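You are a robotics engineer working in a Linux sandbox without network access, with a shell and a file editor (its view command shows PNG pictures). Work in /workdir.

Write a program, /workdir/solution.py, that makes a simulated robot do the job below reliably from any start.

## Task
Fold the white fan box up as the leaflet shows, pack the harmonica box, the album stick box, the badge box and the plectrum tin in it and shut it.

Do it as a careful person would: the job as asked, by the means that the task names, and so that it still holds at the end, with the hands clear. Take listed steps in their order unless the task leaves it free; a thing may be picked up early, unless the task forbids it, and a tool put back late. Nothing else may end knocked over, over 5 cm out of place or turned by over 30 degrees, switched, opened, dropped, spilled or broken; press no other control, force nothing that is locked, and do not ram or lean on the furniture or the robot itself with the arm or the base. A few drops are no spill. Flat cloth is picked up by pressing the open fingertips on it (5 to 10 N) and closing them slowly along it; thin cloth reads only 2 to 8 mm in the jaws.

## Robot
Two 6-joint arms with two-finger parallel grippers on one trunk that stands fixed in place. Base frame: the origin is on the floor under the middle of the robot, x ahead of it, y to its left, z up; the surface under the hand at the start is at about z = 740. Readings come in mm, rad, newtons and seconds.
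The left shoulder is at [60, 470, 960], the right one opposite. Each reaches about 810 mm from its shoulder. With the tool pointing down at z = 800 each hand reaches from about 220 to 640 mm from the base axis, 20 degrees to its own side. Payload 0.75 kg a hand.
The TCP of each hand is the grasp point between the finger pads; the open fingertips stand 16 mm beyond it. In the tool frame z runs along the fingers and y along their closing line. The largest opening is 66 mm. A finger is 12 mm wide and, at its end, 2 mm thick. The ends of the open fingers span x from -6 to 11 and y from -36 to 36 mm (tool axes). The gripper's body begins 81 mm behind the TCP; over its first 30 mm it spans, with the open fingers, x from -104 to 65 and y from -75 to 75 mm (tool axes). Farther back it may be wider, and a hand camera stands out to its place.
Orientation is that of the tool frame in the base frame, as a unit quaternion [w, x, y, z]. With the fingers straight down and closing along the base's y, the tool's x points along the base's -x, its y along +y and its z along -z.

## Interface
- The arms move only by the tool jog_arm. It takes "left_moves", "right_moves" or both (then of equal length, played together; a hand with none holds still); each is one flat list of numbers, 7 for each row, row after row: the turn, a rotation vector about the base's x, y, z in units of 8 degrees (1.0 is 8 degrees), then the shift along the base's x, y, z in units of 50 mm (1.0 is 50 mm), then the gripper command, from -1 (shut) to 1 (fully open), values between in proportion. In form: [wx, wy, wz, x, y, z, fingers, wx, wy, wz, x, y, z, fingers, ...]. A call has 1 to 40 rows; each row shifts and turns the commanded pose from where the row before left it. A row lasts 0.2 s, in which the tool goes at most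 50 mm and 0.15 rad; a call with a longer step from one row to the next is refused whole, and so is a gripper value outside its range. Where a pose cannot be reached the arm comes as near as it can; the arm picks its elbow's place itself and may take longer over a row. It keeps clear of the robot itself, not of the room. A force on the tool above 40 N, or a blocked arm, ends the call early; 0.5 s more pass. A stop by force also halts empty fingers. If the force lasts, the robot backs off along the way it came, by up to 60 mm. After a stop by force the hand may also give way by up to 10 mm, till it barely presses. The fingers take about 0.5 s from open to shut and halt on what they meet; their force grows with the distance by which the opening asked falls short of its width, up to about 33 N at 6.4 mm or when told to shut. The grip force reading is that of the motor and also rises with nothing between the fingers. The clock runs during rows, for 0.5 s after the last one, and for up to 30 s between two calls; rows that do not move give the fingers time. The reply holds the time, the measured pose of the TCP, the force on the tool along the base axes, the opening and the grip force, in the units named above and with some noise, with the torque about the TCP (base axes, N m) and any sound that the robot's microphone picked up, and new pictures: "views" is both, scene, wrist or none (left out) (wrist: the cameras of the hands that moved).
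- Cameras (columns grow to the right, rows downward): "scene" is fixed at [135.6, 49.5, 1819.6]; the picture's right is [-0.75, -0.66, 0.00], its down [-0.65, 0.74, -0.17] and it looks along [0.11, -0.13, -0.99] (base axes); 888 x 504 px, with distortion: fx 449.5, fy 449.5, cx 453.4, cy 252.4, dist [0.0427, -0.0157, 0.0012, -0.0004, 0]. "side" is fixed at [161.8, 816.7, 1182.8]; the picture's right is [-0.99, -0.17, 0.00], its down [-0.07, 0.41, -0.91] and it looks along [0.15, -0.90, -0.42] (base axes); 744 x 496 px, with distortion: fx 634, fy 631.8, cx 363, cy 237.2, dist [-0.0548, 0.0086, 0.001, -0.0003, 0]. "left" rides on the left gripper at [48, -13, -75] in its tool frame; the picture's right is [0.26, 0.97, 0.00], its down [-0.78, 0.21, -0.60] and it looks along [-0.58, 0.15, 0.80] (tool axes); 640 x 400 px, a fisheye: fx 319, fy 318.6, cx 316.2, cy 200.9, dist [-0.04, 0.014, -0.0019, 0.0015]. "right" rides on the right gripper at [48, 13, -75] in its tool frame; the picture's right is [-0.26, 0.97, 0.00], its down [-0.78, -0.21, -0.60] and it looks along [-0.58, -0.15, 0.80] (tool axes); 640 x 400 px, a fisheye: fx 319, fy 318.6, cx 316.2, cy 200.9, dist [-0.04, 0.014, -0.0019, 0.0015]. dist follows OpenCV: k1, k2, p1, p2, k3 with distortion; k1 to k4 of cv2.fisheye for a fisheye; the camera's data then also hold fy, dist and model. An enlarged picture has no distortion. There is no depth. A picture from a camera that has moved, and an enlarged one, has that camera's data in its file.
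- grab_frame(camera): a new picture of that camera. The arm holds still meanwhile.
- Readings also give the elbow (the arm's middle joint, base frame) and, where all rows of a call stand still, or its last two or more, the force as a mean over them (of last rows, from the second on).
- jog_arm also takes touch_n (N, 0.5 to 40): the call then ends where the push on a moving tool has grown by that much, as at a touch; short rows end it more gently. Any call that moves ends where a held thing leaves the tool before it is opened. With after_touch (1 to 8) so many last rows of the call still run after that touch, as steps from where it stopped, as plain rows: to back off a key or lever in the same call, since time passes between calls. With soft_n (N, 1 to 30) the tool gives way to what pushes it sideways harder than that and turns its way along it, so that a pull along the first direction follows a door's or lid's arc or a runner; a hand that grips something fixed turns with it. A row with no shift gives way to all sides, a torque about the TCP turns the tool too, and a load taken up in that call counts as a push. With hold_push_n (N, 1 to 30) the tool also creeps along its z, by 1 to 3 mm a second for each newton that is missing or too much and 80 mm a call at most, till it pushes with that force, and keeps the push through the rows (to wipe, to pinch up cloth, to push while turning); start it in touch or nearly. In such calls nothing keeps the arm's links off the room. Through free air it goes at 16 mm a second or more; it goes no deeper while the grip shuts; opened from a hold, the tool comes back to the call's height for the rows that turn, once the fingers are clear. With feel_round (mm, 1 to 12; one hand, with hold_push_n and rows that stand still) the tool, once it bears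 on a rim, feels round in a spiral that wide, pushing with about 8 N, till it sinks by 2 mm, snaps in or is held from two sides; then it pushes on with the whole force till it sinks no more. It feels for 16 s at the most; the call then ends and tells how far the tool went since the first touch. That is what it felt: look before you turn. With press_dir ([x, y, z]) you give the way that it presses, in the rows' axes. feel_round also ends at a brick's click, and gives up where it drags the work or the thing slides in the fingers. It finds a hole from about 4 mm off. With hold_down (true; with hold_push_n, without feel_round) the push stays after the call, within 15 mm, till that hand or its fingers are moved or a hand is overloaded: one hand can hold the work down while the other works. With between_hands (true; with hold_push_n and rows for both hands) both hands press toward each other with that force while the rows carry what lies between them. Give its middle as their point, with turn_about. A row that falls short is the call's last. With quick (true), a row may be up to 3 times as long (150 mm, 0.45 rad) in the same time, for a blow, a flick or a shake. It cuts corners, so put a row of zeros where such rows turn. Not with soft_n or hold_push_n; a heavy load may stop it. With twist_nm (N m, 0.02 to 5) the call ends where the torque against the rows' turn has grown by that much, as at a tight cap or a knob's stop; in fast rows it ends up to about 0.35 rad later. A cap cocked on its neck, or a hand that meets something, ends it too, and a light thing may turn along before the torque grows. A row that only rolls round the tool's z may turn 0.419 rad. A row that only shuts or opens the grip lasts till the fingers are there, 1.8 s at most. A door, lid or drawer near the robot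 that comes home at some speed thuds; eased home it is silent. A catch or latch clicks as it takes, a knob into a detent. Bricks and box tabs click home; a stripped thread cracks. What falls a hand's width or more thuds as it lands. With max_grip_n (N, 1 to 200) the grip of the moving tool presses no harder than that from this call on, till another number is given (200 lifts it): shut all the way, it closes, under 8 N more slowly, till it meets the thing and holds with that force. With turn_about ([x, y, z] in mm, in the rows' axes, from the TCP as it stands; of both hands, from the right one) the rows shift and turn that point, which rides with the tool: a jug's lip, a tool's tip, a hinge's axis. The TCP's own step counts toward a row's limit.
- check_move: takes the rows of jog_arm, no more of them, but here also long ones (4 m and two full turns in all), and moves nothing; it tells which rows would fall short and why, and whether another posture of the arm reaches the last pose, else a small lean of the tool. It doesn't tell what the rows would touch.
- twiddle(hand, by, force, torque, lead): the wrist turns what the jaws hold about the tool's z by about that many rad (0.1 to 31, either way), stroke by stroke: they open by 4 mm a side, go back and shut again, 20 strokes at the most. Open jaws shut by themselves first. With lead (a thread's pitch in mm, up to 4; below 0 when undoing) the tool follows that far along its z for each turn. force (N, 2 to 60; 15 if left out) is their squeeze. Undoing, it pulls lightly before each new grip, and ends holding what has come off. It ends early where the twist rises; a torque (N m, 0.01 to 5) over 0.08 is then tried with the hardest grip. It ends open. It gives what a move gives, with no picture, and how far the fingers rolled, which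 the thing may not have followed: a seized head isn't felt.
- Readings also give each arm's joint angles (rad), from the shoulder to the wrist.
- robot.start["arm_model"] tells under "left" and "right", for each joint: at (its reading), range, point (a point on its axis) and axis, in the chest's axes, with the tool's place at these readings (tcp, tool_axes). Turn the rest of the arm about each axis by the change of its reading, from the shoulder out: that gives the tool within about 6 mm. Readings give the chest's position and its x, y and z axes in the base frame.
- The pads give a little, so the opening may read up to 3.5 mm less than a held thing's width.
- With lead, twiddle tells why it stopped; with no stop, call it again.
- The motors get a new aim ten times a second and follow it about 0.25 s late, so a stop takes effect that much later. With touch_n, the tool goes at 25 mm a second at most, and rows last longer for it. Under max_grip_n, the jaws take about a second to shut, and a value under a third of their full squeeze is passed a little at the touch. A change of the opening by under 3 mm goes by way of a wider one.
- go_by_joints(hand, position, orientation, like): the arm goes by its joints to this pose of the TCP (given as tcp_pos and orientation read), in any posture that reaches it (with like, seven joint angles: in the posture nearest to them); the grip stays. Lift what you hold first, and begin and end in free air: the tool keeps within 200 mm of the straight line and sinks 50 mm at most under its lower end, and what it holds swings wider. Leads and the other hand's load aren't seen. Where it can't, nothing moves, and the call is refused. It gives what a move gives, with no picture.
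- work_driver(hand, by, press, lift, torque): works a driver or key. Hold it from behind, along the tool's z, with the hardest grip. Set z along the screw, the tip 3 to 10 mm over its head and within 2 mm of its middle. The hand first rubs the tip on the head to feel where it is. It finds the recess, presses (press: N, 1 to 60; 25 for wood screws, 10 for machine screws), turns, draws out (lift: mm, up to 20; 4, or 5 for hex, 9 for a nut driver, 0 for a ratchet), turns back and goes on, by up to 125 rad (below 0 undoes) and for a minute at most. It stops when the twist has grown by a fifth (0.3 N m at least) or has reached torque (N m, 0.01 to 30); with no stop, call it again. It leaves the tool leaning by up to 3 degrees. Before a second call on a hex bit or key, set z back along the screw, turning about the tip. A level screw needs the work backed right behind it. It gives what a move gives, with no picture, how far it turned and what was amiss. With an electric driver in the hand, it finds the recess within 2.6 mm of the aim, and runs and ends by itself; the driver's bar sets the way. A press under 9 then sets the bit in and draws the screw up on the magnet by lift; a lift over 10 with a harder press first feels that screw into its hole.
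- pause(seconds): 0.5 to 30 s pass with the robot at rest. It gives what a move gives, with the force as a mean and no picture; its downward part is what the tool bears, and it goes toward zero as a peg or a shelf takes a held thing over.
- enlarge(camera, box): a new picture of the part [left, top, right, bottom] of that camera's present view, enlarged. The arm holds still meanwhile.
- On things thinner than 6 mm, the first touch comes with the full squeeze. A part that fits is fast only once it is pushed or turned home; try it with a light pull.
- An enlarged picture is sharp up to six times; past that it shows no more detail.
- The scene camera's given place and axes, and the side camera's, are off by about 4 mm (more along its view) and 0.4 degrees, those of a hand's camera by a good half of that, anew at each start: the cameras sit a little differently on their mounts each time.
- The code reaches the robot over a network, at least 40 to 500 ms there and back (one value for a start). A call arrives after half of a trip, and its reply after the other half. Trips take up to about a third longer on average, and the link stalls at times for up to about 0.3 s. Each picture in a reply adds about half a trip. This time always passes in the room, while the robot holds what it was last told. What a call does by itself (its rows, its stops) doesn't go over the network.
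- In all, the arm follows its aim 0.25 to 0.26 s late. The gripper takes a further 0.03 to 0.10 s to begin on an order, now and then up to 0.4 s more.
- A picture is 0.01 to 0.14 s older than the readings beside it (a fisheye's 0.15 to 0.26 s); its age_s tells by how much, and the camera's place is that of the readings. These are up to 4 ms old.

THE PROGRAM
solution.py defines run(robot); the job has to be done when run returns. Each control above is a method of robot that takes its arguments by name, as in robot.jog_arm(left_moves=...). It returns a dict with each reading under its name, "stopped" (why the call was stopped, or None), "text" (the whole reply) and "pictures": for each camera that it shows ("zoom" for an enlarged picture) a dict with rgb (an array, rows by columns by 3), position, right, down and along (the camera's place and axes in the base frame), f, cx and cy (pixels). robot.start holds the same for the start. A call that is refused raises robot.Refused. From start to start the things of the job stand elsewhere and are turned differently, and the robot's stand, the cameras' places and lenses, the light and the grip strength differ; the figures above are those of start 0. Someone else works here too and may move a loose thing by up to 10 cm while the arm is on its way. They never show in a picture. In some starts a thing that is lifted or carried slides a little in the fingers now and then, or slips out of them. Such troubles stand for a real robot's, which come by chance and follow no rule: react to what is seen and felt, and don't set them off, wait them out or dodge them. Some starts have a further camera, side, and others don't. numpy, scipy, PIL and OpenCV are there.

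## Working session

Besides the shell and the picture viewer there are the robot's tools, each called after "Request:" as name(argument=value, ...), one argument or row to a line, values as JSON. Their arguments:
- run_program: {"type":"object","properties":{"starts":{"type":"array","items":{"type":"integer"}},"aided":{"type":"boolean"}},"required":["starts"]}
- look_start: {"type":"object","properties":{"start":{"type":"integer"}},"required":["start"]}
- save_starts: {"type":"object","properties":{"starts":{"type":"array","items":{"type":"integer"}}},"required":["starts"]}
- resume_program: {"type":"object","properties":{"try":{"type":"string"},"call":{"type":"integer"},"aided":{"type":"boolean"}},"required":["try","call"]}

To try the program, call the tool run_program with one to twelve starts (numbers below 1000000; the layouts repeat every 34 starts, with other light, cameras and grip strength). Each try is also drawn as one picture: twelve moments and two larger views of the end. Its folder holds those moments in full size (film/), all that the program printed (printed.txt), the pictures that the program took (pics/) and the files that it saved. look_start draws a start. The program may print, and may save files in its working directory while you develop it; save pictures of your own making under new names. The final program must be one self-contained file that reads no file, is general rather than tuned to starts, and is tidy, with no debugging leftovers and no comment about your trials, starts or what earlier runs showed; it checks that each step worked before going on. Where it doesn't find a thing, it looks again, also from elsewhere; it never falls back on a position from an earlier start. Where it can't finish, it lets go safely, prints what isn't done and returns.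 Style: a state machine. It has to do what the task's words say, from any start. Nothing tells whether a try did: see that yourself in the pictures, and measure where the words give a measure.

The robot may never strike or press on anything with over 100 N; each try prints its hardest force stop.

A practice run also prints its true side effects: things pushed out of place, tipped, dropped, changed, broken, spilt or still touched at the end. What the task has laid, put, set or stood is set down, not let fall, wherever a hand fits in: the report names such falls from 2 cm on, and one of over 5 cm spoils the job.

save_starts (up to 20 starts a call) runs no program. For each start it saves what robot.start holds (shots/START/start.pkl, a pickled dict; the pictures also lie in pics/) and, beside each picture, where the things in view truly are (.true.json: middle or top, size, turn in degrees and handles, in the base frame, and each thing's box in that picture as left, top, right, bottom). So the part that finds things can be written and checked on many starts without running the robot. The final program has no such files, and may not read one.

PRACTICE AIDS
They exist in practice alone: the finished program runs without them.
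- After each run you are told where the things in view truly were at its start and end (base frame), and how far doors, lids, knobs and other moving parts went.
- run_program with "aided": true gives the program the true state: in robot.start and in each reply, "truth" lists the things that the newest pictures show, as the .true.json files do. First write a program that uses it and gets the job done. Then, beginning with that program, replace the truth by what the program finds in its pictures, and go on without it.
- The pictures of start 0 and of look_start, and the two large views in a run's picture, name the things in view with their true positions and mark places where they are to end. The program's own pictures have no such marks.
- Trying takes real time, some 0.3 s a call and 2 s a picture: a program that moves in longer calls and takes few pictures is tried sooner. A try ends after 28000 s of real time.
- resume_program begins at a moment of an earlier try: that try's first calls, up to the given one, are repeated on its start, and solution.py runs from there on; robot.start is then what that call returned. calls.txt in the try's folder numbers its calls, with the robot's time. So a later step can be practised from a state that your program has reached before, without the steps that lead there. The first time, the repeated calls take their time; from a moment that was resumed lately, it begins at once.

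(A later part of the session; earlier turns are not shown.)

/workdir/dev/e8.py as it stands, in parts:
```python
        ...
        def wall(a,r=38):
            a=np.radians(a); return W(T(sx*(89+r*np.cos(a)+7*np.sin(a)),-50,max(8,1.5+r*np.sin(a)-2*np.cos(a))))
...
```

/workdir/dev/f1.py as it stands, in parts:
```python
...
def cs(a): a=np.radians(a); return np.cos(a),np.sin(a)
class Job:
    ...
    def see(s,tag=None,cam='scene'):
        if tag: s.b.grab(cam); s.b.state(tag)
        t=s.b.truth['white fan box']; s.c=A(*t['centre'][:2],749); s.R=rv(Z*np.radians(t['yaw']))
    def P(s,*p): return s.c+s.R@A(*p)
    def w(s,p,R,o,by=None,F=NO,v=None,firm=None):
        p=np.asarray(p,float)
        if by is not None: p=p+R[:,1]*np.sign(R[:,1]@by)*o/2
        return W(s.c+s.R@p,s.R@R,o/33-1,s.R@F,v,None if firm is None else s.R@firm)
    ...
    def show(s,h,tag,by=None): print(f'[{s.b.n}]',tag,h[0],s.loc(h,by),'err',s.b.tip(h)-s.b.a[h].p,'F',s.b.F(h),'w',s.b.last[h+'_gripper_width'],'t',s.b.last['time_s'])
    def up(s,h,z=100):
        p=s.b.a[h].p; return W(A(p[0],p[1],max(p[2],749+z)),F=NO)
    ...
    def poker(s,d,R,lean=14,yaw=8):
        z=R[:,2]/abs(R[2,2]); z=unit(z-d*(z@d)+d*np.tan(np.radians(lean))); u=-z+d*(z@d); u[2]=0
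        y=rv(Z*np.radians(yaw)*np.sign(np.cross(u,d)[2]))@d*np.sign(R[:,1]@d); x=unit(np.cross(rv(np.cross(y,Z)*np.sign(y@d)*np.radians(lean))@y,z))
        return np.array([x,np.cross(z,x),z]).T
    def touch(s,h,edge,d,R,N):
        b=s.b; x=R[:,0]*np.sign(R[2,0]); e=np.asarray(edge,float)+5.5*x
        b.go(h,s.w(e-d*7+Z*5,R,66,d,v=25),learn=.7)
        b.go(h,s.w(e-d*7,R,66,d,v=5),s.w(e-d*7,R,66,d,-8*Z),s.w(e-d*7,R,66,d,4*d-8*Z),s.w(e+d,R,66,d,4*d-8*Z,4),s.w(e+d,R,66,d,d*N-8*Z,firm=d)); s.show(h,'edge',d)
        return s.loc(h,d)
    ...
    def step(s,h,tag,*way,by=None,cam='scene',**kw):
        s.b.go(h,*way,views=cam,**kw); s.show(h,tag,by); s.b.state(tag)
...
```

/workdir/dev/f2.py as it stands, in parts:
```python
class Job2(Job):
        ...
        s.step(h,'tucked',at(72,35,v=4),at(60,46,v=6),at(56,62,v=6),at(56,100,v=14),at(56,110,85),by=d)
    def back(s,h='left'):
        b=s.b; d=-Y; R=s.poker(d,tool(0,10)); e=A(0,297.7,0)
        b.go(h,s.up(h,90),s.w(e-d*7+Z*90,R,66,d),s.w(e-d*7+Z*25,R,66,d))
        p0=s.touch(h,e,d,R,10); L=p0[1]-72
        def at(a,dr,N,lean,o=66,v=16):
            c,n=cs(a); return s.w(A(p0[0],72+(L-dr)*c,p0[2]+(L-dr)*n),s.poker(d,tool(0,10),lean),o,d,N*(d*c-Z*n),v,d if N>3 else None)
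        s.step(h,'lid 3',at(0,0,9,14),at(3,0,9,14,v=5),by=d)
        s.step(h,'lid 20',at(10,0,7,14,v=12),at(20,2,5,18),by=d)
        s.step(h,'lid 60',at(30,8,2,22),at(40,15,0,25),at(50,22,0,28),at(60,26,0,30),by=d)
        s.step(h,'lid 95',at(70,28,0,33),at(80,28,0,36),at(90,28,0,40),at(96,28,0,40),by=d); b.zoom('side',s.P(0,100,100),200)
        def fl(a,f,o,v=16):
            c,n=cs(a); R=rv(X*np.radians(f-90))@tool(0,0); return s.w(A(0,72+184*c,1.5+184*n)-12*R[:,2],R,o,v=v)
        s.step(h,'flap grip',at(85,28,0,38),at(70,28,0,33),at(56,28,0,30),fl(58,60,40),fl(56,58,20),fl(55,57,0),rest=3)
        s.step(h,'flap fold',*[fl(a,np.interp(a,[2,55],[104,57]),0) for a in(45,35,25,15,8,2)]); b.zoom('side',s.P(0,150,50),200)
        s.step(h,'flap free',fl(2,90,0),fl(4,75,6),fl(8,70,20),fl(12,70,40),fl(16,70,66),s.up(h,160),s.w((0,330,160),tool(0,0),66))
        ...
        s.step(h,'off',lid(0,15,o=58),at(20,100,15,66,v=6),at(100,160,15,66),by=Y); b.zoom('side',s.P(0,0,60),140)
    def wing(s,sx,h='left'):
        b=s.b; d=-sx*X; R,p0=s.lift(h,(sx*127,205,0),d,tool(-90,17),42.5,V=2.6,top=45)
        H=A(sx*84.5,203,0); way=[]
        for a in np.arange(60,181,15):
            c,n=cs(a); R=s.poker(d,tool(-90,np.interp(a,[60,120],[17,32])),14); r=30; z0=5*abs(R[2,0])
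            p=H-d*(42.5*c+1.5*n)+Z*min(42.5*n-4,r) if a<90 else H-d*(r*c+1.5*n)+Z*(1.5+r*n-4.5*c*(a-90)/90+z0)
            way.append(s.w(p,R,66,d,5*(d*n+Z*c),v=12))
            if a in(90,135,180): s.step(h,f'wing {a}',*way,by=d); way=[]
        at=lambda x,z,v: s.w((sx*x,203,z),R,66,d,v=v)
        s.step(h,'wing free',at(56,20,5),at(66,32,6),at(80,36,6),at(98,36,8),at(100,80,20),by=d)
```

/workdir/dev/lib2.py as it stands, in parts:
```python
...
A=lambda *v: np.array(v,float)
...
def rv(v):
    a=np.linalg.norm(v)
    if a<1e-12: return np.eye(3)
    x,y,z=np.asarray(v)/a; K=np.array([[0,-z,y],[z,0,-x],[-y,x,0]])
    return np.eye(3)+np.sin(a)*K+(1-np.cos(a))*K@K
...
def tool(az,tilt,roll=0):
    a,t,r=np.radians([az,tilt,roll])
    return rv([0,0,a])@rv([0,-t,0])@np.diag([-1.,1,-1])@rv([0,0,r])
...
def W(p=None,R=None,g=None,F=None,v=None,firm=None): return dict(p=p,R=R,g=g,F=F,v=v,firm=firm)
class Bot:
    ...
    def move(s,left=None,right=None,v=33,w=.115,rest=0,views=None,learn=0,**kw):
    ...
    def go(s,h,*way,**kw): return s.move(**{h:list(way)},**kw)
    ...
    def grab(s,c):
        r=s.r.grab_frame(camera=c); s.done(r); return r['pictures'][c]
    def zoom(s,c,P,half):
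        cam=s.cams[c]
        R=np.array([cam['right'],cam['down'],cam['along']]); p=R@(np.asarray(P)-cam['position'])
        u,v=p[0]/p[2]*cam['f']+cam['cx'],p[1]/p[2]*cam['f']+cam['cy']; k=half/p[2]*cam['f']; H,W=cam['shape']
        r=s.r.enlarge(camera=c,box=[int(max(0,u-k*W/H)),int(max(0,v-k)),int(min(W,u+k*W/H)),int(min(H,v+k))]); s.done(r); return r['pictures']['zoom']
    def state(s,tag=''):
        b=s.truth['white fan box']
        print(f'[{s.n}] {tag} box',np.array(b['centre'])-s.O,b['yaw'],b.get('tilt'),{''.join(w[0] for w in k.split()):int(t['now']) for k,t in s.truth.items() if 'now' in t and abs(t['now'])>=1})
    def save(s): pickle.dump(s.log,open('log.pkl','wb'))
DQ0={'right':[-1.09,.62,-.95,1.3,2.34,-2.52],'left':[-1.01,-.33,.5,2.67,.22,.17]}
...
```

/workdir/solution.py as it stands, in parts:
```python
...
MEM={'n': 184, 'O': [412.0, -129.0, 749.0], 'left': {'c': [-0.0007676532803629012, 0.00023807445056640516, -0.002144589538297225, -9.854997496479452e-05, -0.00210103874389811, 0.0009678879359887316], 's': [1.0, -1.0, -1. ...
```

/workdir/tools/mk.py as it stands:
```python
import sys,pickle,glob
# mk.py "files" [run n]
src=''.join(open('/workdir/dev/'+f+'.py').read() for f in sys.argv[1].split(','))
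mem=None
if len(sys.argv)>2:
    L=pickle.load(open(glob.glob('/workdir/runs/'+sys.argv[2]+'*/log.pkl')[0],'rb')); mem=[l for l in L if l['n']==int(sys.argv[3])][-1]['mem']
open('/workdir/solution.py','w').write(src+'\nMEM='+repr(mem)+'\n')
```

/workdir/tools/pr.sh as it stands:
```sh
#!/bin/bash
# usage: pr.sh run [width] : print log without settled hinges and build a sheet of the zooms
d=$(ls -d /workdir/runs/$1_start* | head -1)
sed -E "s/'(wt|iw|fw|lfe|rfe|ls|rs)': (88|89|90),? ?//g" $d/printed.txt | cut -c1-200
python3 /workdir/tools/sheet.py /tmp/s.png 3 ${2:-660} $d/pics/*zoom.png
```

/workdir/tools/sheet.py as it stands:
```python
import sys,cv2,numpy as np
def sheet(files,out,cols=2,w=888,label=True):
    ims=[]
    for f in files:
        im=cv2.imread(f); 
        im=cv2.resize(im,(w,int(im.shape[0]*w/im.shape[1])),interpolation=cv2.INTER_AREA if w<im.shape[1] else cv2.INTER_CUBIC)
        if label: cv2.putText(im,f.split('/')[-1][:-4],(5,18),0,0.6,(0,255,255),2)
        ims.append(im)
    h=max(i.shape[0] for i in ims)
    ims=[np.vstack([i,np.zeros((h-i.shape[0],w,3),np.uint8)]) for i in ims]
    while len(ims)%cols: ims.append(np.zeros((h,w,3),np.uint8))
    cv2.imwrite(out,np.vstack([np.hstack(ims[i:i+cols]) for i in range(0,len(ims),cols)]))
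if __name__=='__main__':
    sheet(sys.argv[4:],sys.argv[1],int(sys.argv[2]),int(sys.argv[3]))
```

View /tmp/s.png

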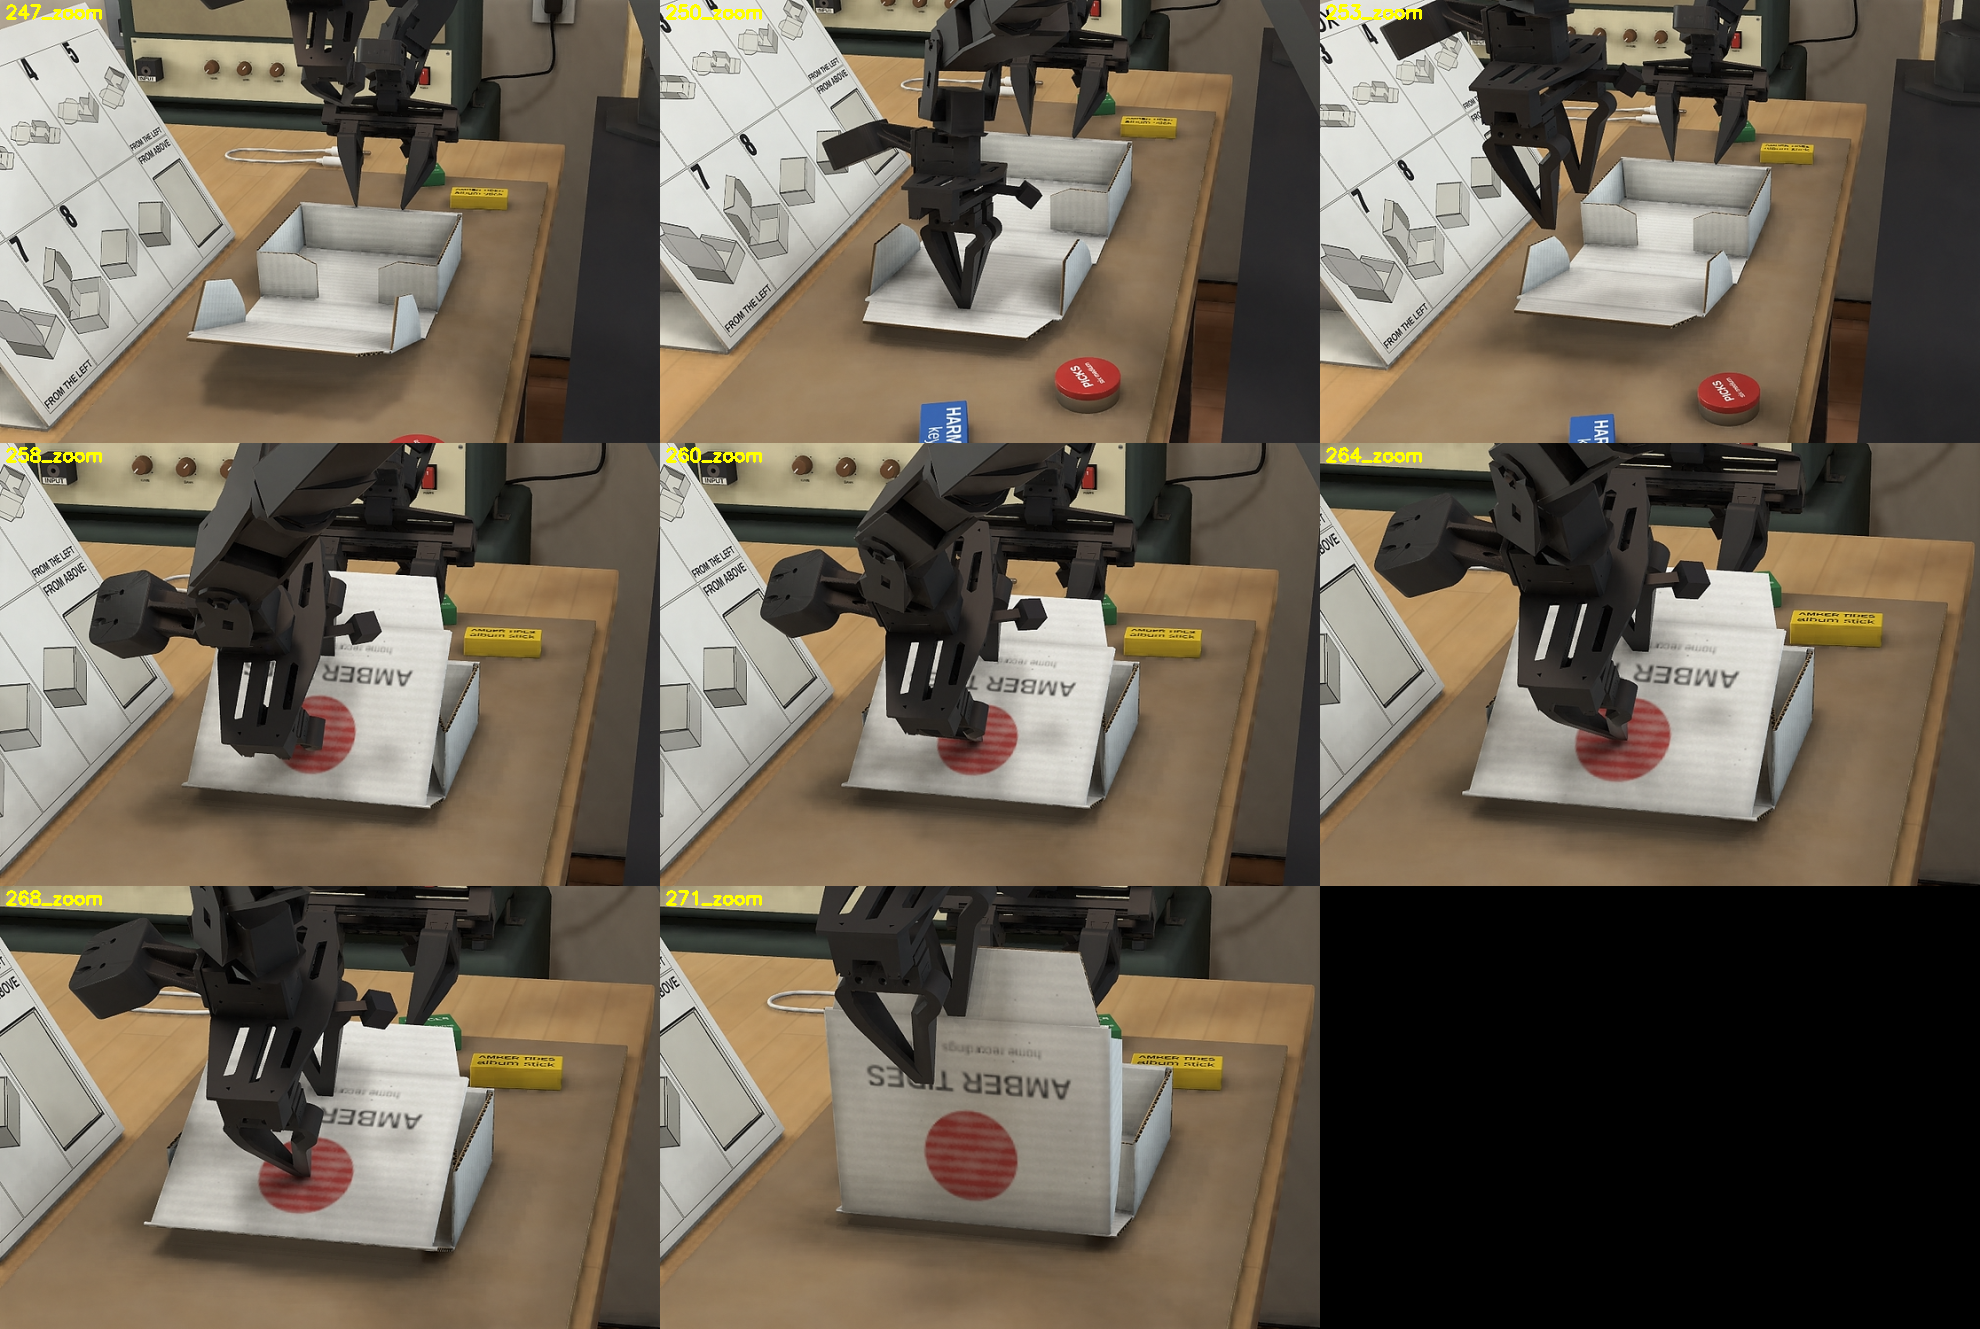

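```bash
cd /workdir
python3 - <<'E'
s=open('/workdir/dev/f2.py').read()
a=s.index("    def back(s"); b=s.index("    def wing(s")
s=s[:a]+'''    def flap(s,h='left'):
        b=s.b; d=-Y; R=s.poker(d,tool(0,10)); e=A(0,297.7,0)
        b.go(h,s.up(h,90),s.w(e-d*7+Z*90,R,66,d),s.w(e-d*7+Z*25,R,66,d))
        p0=s.touch(h,e,d,R,10); L=p0[1]-123
        def at(a,dr,N,lean,o=66,v=16):
            c,n=cs(a); return s.w(A(p0[0],123+(L-dr)*c,p0[2]+(L-dr)*n),s.poker(d,tool(0,10),lean),o,d,N*(d*c-Z*n),v,d if N>3 else None)
        s.step(h,'lid 25',at(0,0,9,14),at(4,0,9,14,v=5),at(14,0,7,14,v=12),at(25,2,5,18),by=d)
        def fl(a,f,o,v=16):
            c,n=cs(a); R=rv(X*np.radians(f-90))@tool(0,0); return s.w(A(0,123+133*c,1.5+133*n)-15*R[:,2],R,o,v=v)
        s.step(h,'flap grip',at(35,8,2,24),at(45,18,0,30),at(52,27,0,34),fl(56,57,40),fl(57,58,20),fl(57,58,0),rest=3)
        s.step(h,'flap fold',*[fl(a,np.interp(a,[2,57],[104,58]),0) for a in(45,35,25,15,8,2)]); b.zoom('side',s.P(0,150,50),200)
        s.step(h,'flap free',fl(2,95,0),fl(3,90,15),fl(4,85,40),fl(6,80,66),s.w((0,275,110),tool(0,0),66))
    def back(s,h='left'):
        R=tool(-90,47); at=lambda y,z,f=NO,v=20,firm=None: s.w(A(0,y,z)+5.5*R[:,0],R,40,F=f,v=v,firm=firm)
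        s.b.go(h,at(320,110),at(310,14),learn=.7)
        s.step(h,'under',at(262,14,v=10),at(245,30,v=8),at(215,45),at(170,25),at(140,11),at(132,9,v=6))
        s.step(h,'corner',at(124,9,v=4),at(124,9,-8*Y,firm=-Y))
        s.step(h,'back up',*[at(72+r*c+3*n,9*c+r*n,N*A(0,-c,-n)+2*A(0,-n,c),8,-Y) for a,r,N in((10,51,8),(25,49,5),(45,46,2),(70,44,0),(88,42,0)) for c,n in[cs(a)]]); s.b.zoom('side',s.P(0,80,80),170)
        s.step(h,'back free',at(95,35,v=8),at(120,20,v=8),at(150,20),at(200,40),at(260,120))
    def shut(s):
        b=s.b; h='left'; R0=tool(0,0)
        def at(y,z,lean=46,o=0,v=16,F=NO):
            R=rv(-X*np.radians(lean))@R0; return s.w((0,y,z),R,o,Y,F,v)
        def lid(e,lean,r=56,o=64,**k): c,n=cs(e); return at(72-r*c+3*n,52.5+r*n+3*c,lean,o,**k)
        b.go(h,at(260,120),at(190,35),at(160,25),learn=.7)
        s.step(h,'wall up',at(125,30),at(100,50,v=10),at(75,66,v=8),at(58,71,v=6),by=Y); b.zoom('side',s.P(0,30,80),160)
        s.step(h,'lid 28',lid(40,44,35,30,v=5),lid(33,40,48,52,v=5),by=Y); b.zoom('side',s.P(0,30,80),160)
        Rr=tool(90,45)
        def fl(e,a,r=27,v=10):
            c,n=cs(e); C,N=cs(a); return s.w(A(0,72-133*c+r*C+1.5*N,52.5+133*n+r*N-1.5*C)+5.5*Rr[:,0],Rr,50,v=v)
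        tip=lambda y,z,v=8: s.w(A(0,y,z)+5.5*Rr[:,0],Rr,50,v=v)
        b.go('right',W(F=NO),s.w((0,-110,75),Rr,50),s.w((0,-115,135),Rr,50),learn=.5)
        s.step(h,'lid 27',lid(27,36,v=4),by=Y); s.see()
        s.step('right','flap',fl(27,165),fl(27,195),fl(27,220),fl(27,240),fl(27,258)); b.zoom('side',s.P(0,0,60),140)
        for e,l,y,z in((20,31,-56,72),(12,26,-58,62)):
            b.move(left=[lid(e,l,v=3)],right=[tip(y,z)],views='scene'); b.state(f'lid {e}'); s.show(h,'',Y); s.show('right','')
        b.go('right',tip(-90,75),views='scene'); b.state('right off'); b.zoom('side',s.P(0,0,60),140)
        s.step(h,'down',lid(6,22,v=3,o=61),lid(0,20,v=3,o=59),lid(0,20,o=59,F=-8*Z),by=Y)
        s.step(h,'off',lid(0,20,o=59),at(22,62,20,66,v=4),at(24,100,20,66,v=10),at(100,160,20,66),by=Y); b.zoom('side',s.P(0,0,60),140)
'''+s[b:]
open('/workdir/dev/f2.py','w').write(s)
E
cat > dev/e24.py <<'E'
def run(robot):
    b=Bot(robot,DQ0,MEM); b.grab('scene'); j=s=Job2(b)
    s.flap(); s.see('flap done'); s.back(); s.see('back done'); b.zoom('side',s.P(0,100,50),220)
    s.shut()
    b.save()
E
python3 tools/mk.py lib2,f1,f2,e24 048 189
```

```text
(no output)
```

Request:
resume_program(
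  try="048_start0",
  call=189,
  aided=true,
)

```text
start 0: the program ran to its end; ended at 416 s after 34 calls; force stops 0; side effects: none; picture: runs/049_start0/film.png
truly, at the start (base frame, mm): white fan box middle [412.0, -129.0, 750.0], turned 0.0 degrees; harmonica box middle [359.0, 318.0, 760.0], turned 108.0 degrees; white fan box inside top [412.0, -127.0, 752.0], turned 0.0 degrees; album stick box middle [311.0, -363.0, 758.0], turned -176.0 degrees; badge box middle [394.0, -443.0, 758.0], turned -158.0 degrees; plectrum tin middle [282.0, 212.0, 758.0], turned -55.0 degrees; white fan box left lid wing middle [308.0, 64.0, 750.0], turned to 0.0 degrees (shut 90.0, open 0.0); white fan box lid middle [412.0, 61.0, 750.0], turned to 0.0 degrees (shut 90.0, open 0.0); white fan box left back ear middle [298.0, -32.0, 750.0], turned to 0.0 degrees (shut 90.0, open 0.0); white fan box back wall middle [412.0, -31.0, 750.0], turned to -0.0 degrees (shut 90.0, open 0.0); packing project board middle [397.0, -70.0, 744.0], turned -90.0 degrees; white fan box lid flap middle [412.0, 148.0, 750.0], turned to 0.0 degrees (shut 90.0, open 0.0); white fan box left side middle [297.0, -129.0, 750.0], turned to 0.0 degrees (shut 90.0, open 0.0); white fan box right lid wing middle [516.0, 64.0, 750.0], turned to 0.0 degrees (shut 90.0, open 0.0); white fan box right back ear middle [526.0, -32.0, 750.0], turned to 0.0 degrees (shut 90.0, open 0.0); white fan box right side middle [527.0, -129.0, 750.0], turned to 0.0 degrees (shut 90.0, open 0.0)
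truly, at the end (base frame, mm): white fan box middle [383.0, -301.0, 750.0], turned 3.0 degrees; harmonica box middle [359.0, 318.0, 760.0], turned 108.0 degrees; white fan box inside top [383.0, -300.0, 752.0], turned 3.0 degrees; album stick box middle [308.0, -393.0, 758.0], turned -177.0 degrees; badge box middle [394.0, -443.0, 758.0], turned -158.0 degrees; plectrum tin middle [282.0, 212.0, 758.0], turned -55.0 degrees; white fan box wall top middle [386.0, -370.0, 801.0], turned to 93.0 degrees (shut 90.0, open 0.0); white fan box lid flap middle [376.0, -145.0, 924.0], turned to 46.9 degrees (shut 90.0, open 0.0); white fan box inner wall middle [386.0, -366.0, 776.0], turned to 86.2 degrees (shut 90.0, open 0.0); white fan box front wall middle [386.0, -373.0, 776.0], turned to 89.5 degrees (shut 90.0, open 0.0); white fan box left front ear middle [326.0, -372.0, 776.0], turned to 89.6 degrees (shut 90.0, open 0.0); white fan box lid middle [377.0, -163.0, 844.0], turned to 27.2 degrees (shut 90.0, open 0.0); white fan box right side middle [472.0, -297.0, 776.0], turned to 89.6 degrees (shut 90.0, open 0.0); white fan box left side middle [294.0, -305.0, 776.0], turned to 89.5 degrees (shut 90.0, open 0.0); white fan box right lid wing middle [461.0, -176.0, 854.0], turned to 91.2 degrees (shut 90.0, open 0.0); white fan box right back ear middle [440.0, -231.0, 776.0], turned to 91.7 degrees (shut 90.0, open 0.0)
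truly, parts that move: white fan box left lid wing turns from 90 (shut) to 0 (open) degrees: 0 at the start, 0 to 92.6 on the way, 92.5 at the end; white fan box lid turns from 90 (shut) to 0 (open) degrees: 0 at the start, 0 to 53.9 on the way, 27.2 at the end; white fan box left back ear turns from 90 (shut) to 0 (open) degrees: 0 at the start, 0 to 92.8 on the way, 92.1 at the end; white fan box back wall turns from 90 (shut) to 0 (open) degrees: -0 at the start, -0 to 90.6 on the way, 29.8 at the end; white fan box lid flap turns from 90 (shut) to 0 (open) degrees: 0 at the start, 0 to 91.8 on the way, 46.9 at the end; white fan box left side turns from 90 (shut) to 0 (open) degrees: 0 at the start, 0 to 89.6 on the way, 89.5 at the end; white fan box right lid wing turns from 90 (shut) to 0 (open) degrees: 0 at the start, 0 to 91.4 on the way, 91.2 at the end; white fan box right back ear turns from 90 (shut) to 0 (open) degrees: 0 at the start, 0 to 92.3 on the way, 91.7 at the end
'lfe': 89, 'ls': 89, 'rs': 89, 'lbe': 92, 'rbe': 91, 'lf': 46, 'l': 39, 'rlw': 91, 'llw': 92, 'bw': 42}
[218]  l [-35.6  68.7  68.7] err [-34.6  51.4   1.4] F [-3.5  6.1  2.5] w 64.1 t 407.8
[218]  r [ -0.1 -62.5  57.4] err [-0.1 -0.6 -0.7] F [0.7 0.2 2. ] w 50.0 t 407.8
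[219] right off box [ -27. -168.    1.] 2.0 0 {'wt': 93, 'fw': 89, 'iw': 86, 'lfe': 89, 'ls': 89, 'rs': 89, 'lbe': 92, 'rbe': 91, 'lf': 46, 'l': 41, 'rlw': 91, 'llw': 92, 'bw': 40}
  IK left [-12.2 -63.3  51.5] 68.5 [1.  1.2 0.5 0.2 1.2 1. ]
  IK left [-12.2 -64.1  49.9] 74.6 [1.  1.2 0.4 0.2 1.2 1. ]
  IK left [-12.2 -64.7  47.7] 76.8 [1.  1.2 0.4 0.2 1.2 1. ]
  IK left [-12.2 -65.3  45.4] 77.4 [1.  1.3 0.2 0.2 1.3 1. ]
  IK left [-12.2 -65.3  45.4] 77.4 [1.  1.3 0.2 0.2 1.3 1. ]
   221 ['left hand out of reach, approached as far as the arm can: row 5 (row 5: joint 2 at its end (1 is at the shoulder); short by 23.0 mm and 0.052 rad)']
[221] down l [-37.6  85.4  59.4] err [-36.7  70.    3.5] F [-1.3  5.4  2.8] w 59.1 t 412.1
[221] down box [ -28. -170.    2.] 2.0 0 {'wt': 93, 'fw': 89, 'iw': 86, 'lfe': 89, 'ls': 89, 'rs': 89, 'lbe': 92, 'rbe': 91, 'lf': 46, 'l': 51, 'rlw': 91, 'llw': 92, 'bw': 29}
  IK left [-12.2 -65.3  45.4] 77.4 [1.  1.3 0.2 0.2 1.3 1. ]
  IK left [-12.2 -62.2  47.2] 76.9 [1.  1.2 0.4 0.2 1.3 1. ]
  IK left [-12.1 -59.1  48.9] 76.6 [1.  1.2 0.4 0.2 1.2 1. ]
  IK left [-12.1 -56.   50.7] 72.7 [1.  1.2 0.4 0.2 1.2 1. ]
  IK left [-12.1 -55.5  60.2] 72.7 [1.  1.2 0.4 0.2 1.3 1. ]
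  IK left [-12.1 -55.   69.7] 72.6 [1.  1.2 0.4 0.2 1.3 1. ]
  IK left [-12.  -54.5  79.2] 72.6 [1.  1.2 0.3 0.2 1.3 1. ]
  IK left [-12.  -54.   88.7] 72.5 [1.  1.2 0.3 0.2 1.4 1. ]
  IK left [-11.9 -43.1  97.3] 63.7 [1.  1.2 0.2 0.2 1.4 1. ]
  IK left [-11.7 -32.3 105.9] 55.4 [1.  1.2 0.2 0.2 1.4 1. ]
  IK left [-11.5 -21.4 114.4] 47.7 [1.  1.2 0.2 0.2 1.4 1. ]
  IK left [-11.3 -10.6 123. ] 40.2 [1.  1.2 0.2 0.2 1.4 1. ]
  IK left [-11.1   0.3 131.6] 32.9 [1.  1.2 0.2 0.2 1.5 1. ]
  IK left [-10.9  11.1 140.1] 25.9 [1.  1.1 0.2 0.2 1.5 1. ]
  IK left [-10.7  22.  148.7] 19.1 [1.  1.1 0.2 0.2 1.5 1. ]
   222 ['left hand out of reach, approached as far as the arm can: row 15 (row 15: the arm is stretched; short by 12.0 mm and 0.0 rad)']
[222] off l [-16.9 101.1 168.9] err [-16.2  -0.2   7.4] F [ 2.7 -4.9 -0.5] w 64.1 t 416.0
[222] off box [ -29. -172.    1.] 3.0 0 {'wt': 93, 'fw': 89, 'iw': 86, 'lfe': 89, 'ls': 89, 'rs': 89, 'lbe': 92, 'rbe': 91, 'lf': 46, 'l': 27, 'rlw': 91, 'llw': 92, 'bw': 29}
```

```bash
cd /workdir; tools/pr.sh 049
```

```text
[193] edge l [  6.7 299.2   2. ] err [1.1 1.5 1.2] F [-0.6  8.8  1.3] w 65.9 t 348.5
[194] lid 25 l [  7.2 283.6  72.7] err [ 0.4  2.7 -3.1] F [-0.1  3.9 -1.7] w 65.9 t 351.5
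[194] lid 25 box [-13.  10.   2.] -1.0 0 {'lbe': 92, 'rbe': 92, 'lf': 2, 'l': 11, 'rlw': 91, 'llw': 92}
[195] flap grip l [  1.1 205.5 123.8] err [ 1.1  2.1 -1.9] F [-2.   2.7  1. ] w 1.9 t 355.6
[195] flap grip box [-12.  10.   3.] -1.0 1 {'lbe': 92, 'rbe': 92, 'lf': 7, 'l': 27, 'rlw': 91, 'llw': 92}
[196] flap fold l [  1.1 254.4  21.5] err [1.2 2.1 0.8] F [-3.   5.6  4. ] w 1.9 t 358.6
[196] flap fold box [-13.  10.   1.] -1.0 0 {'lbe': 92, 'rbe': 92, 'lf': 91, 'l': 7, 'rlw': 91, 'llw': 92}
[198] flap free l [ -0.6 274.6 108.2] err [-0.6 -0.4 -1.8] F [ 0.   1.1 -1.2] w 66.1 t 361.3
[198] flap free box [-13.  10.   1.] -1.0 0 {'lbe': 92, 'rbe': 92, 'lf': 47, 'l': 6, 'rlw': 91, 'llw': 92}
[199] flap done box [-13.  10.   1.] -1.0 0 {'lbe': 92, 'rbe': 92, 'lf': 47, 'l': 6, 'rlw': 91, 'llw': 92}
[201] under l [ 10.8 142.6  11.2] err [11.   6.7  6.2] F [-3.7  9.6 10.9] w 39.8 t 370.7
[201] under box [-6.  2.  1.] -3.0 0 {'lbe': 92, 'rbe': 92, 'lf': 54, 'l': 53, 'rlw': 91, 'llw': 92}
[202] corner l [ -2.7 119.7  11.5] err [-2.8 -8.   6.5] F [ 1.8  2.9 -0.7] w 39.7 t 372.1
[202] corner box [-6.  2.  1.] -3.0 0 {'lbe': 92, 'rbe': 92, 'lf': 54, 'l': 50, 'rlw': 91, 'llw': 92, 'bw': 11}
[203] back up l [ 8.9 83.5 47. ] err [8.9 3.1 8.7] F [-2.3  8.3  8.7] w 40.1 t 375.2
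[203] back up box [-6.  2.  1.] -3.0 0 {'lbe': 92, 'rbe': 92, 'lf': 54, 'l': 19, 'rlw': 91, 'llw': 92, 'bw': 71}
[205] back free l [ -0.9 262.8 114.1] err [-0.9 -1.  -1.9] F [ 3.  -1.2 -1.5] w 40.1 t 379.8
[205] back free box [-7. -8.  1.] -2.0 0 {'wt': 92, 'iw': 86, 'lbe': 92, 'rbe': 92, 'lf': 47, 'l': 23, 'rlw': 91, 'llw': 92, 'bw': 72}
[206] back done box [-7. -8.  1.] -2.0 0 {'wt': 92, 'iw': 86, 'lbe': 92, 'rbe': 92, 'lf': 47, 'l': 23, 'rlw': 91, 'llw': 92, 'bw': 72}
[209] wall up l [ 1.6 62.6 65.7] err [ 1.8  4.6 -5.3] F [-2.7  5.5  0.7] w 0.0 t 389.4
[209] wall up box [-7. -8.  2.] -2.0 1 {'wt': 92, 'iw': 86, 'lbe': 92, 'rbe': 91, 'lf': 47, 'l': 37, 'rlw': 91, 'llw': 92, 'bw': 90}
[211] lid 28 l [-3.4 32.9 77.4] err [-3.6 -0.2 -3.9] F [-3.2  3.7  1.9] w 52.4 t 391.1
[211] lid 28 box [-12. -98.   1.] -1.0 0 {'wt': 93, 'iw': 86, 'lbe': 92, 'rbe': 91, 'lf': 47, 'l': 27, 'rlw': 91, 'llw': 92, 'bw': 45}
[214] lid 27 l [-4.5 22.2 77.3] err [-4.5 -1.  -3.3] F [-2.8  4.4  0.4] w 64.1 t 394.8
[214] lid 27 box [ -13. -109.    1.] -1.0 0 {'wt': 93, 'iw': 86, 'lbe': 92, 'rbe': 91, 'lf': 47, 'l': 28, 'rlw': 91, 'llw': 92, 'bw': 46}
[215] flap r [ -0.2 -58.5  83.6] err [-0.2 -1.   0.7] F [-0.9 -0.3  2. ] w 50.0 t 398.2
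[215] flap box [ -13. -110.    1.] -1.0 0 {'wt': 93, 'iw': 86, 'lbe': 92, 'rbe': 91, 'lf': 46, 'l': 28, 'rlw': 91, 'llw': 92, 'bw': 45}
  IK left [ -9.  -14.3  59.7] 3.6 [1.  1.2 0.4 0.4 1.  0.8]
  IK left [ -9.2 -17.2  59.6] 7.2 [1.  1.2 0.5 0.4 1.  0.8]
  IK left [ -9.4 -20.2  59.5] 9.1 [1.  1.2 0.5 0.4 1.  0.8]
  IK left [ -9.6 -23.1  59.4] 10.9 [1.  1.2 0.4 0.4 1.1 0.8]
  IK left [ -9.8 -26.   59.3] 14.6 [1.  1.2 0.5 0.4 1.  0.8]
  IK left [-10.  -29.   59.2] 16.5 [1.  1.2 0.4 0.4 1.  0.8]
  IK left [-10.2 -31.9  59.1] 20.1 [1.  1.2 0.5 0.4 1.  0.8]
  IK left [-10.4 -34.8  59. ] 22.0 [1.  1.2 0.4 0.4 1.  0.9]
  IK left [-10.6 -37.7  58.9] 23.9 [1.  1.2 0.4 0.4 1.1 0.9]
  IK left [-10.8 -40.7  58.8] 27.7 [1.  1.2 0.5 0.4 1.  0.9]
  IK left [-11.  -43.6  58.6] 29.6 [1.  1.2 0.4 0.3 1.1 0.9]
  IK left [-11.2 -46.5  58.5] 33.3 [1.  1.2 0.5 0.3 1.  0.9]
  IK left [-11.4 -49.5  58.4] 35.3 [1.  1.2 0.4 0.3 1.1 0.9]
  IK left [-11.6 -52.4  58.3] 39.1 [1.  1.2 0.5 0.3 1.  0.9]
  IK left [-11.8 -55.3  58.2] 41.0 [1.  1.2 0.4 0.3 1.1 0.9]
  IK left [-12.  -58.2  58.1] 43.0 [1.  1.2 0.4 0.3 1.1 0.9]
  IK left [-12.2 -61.2  58. ] 46.8 [1.  1.2 0.5 0.3 1.1 0.9]
[217] lid 20 box [ -25. -165.    1.] 2.0 0 {'wt': 93, 'iw': 86, 'lbe': 92, 'rbe': 91, 'lf': 46, 'l': 36, 'rlw': 91, 'llw': 92, 'bw': 45}
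[217]  l [-28.5  59.   71.7] err [-27.9  39.2  -2.8] F [ 3.9 -6.2 -0.1] w 64.1 t 406.5
[217]  r [ -1.  -61.   67.4] err [-1.  -1.1 -0.7] F [0.5 0.5 1.5] w 50.0 t 406.5
  IK left [-12.2 -61.8  55.5] 54.6 [1.  1.2 0.5 0.3 1.1 0.9]
  IK left [-12.2 -62.4  53. ] 60.7 [1.  1.2 0.4 0.3 1.1 0.9]
[218] lid 12 box [ -27. -168.    1.] 2.0 0 {'wt': 93, 'iw': 86, 'lbe': 92, 'rbe': 91, 'lf': 46, 'l': 39, 'rlw': 91, 'llw': 92, 'bw': 42}
[218]  l [-35.6  68.7  68.7] err [-34.6  51.4   1.4] F [-3.5  6.1  2.5] w 64.1 t 407.8
[218]  r [ -0.1 -62.5  57.4] err [-0.1 -0.6 -0.7] F [0.7 0.2 2. ] w 50.0 t 407.8
[219] right off box [ -27. -168.    1.] 2.0 0 {'wt': 93, 'iw': 86, 'lbe': 92, 'rbe': 91, 'lf': 46, 'l': 41, 'rlw': 91, 'llw': 92, 'bw': 40}
  IK left [-12.2 -63.3  51.5] 68.5 [1.  1.2 0.5 0.2 1.2 1. ]
  IK left [-12.2 -64.1  49.9] 74.6 [1.  1.2 0.4 0.2 1.2 1. ]
  IK left [-12.2 -64.7  47.7] 76.8 [1.  1.2 0.4 0.2 1.2 1. ]
  IK left [-12.2 -65.3  45.4] 77.4 [1.  1.3 0.2 0.2 1.3 1. ]
  IK left [-12.2 -65.3  45.4] 77.4 [1.  1.3 0.2 0.2 1.3 1. ]
   221 ['left hand out of reach, approached as far as the arm can: row 5 (row 5: joint 2 at its end (1 is at the shoulder); short by 23.0 mm and 0.052 rad)']
[221] down l [-37.6  85.4  59.4] err [-36.7  70.    3.5] F [-1.3  5.4  2.8] w 59.1 t 412.1
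[221] down box [ -28. -170.    2.] 2.0 0 {'wt': 93, 'iw': 86, 'lbe': 92, 'rbe': 91, 'lf': 46, 'l': 51, 'rlw': 91, 'llw': 92, 'bw': 29}
  IK left [-12.2 -65.3  45.4] 77.4 [1.  1.3 0.2 0.2 1.3 1. ]
  IK left [-12.2 -62.2  47.2] 76.9 [1.  1.2 0.4 0.2 1.3 1. ]
  IK left [-12.1 -59.1  48.9] 76.6 [1.  1.2 0.4 0.2 1.2 1. ]
  IK left [-12.1 -56.   50.7] 72.7 [1.  1.2 0.4 0.2 1.2 1. ]
  IK left [-12.1 -55.5  60.2] 72.7 [1.  1.2 0.4 0.2 1.3 1. ]
  IK left [-12.1 -55.   69.7] 72.6 [1.  1.2 0.4 0.2 1.3 1. ]
  IK left [-12.  -54.5  79.2] 72.6 [1.  1.2 0.3 0.2 1.3 1. ]
  IK left [-12.  -54.   88.7] 72.5 [1.  1.2 0.3 0.2 1.4 1. ]
  IK left [-11.9 -43.1  97.3] 63.7 [1.  1.2 0.2 0.2 1.4 1. ]
  IK left [-11.7 -32.3 105.9] 55.4 [1.  1.2 0.2 0.2 1.4 1. ]
  IK left [-11.5 -21.4 114.4] 47.7 [1.  1.2 0.2 0.2 1.4 1. ]
  IK left [-11.3 -10.6 123. ] 40.2 [1.  1.2 0.2 0.2 1.4 1. ]
  IK left [-11.1   0.3 131.6] 32.9 [1.  1.2 0.2 0.2 1.5 1. ]
  IK left [-10.9  11.1 140.1] 25.9 [1.  1.1 0.2 0.2 1.5 1. ]
  IK left [-10.7  22.  148.7] 19.1 [1.  1.1 0.2 0.2 1.5 1. ]
   222 ['left hand out of reach, approached as far as the arm can: row 15 (row 15: the arm is stretched; short by 12.0 mm and 0.0 rad)']
[222] off l [-16.9 101.1 168.9] err [-16.2  -0.2   7.4] F [ 2.7 -4.9 -0.5] w 64.1 t 416.0
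[222] off box [ -29. -172.    1.] 3.0 0 {'wt': 93, 'iw': 86, 'lbe': 92, 'rbe': 91, 'lf': 46, 'l': 27, 'rlw': 91, 'llw': 92, 'bw': 29}
```

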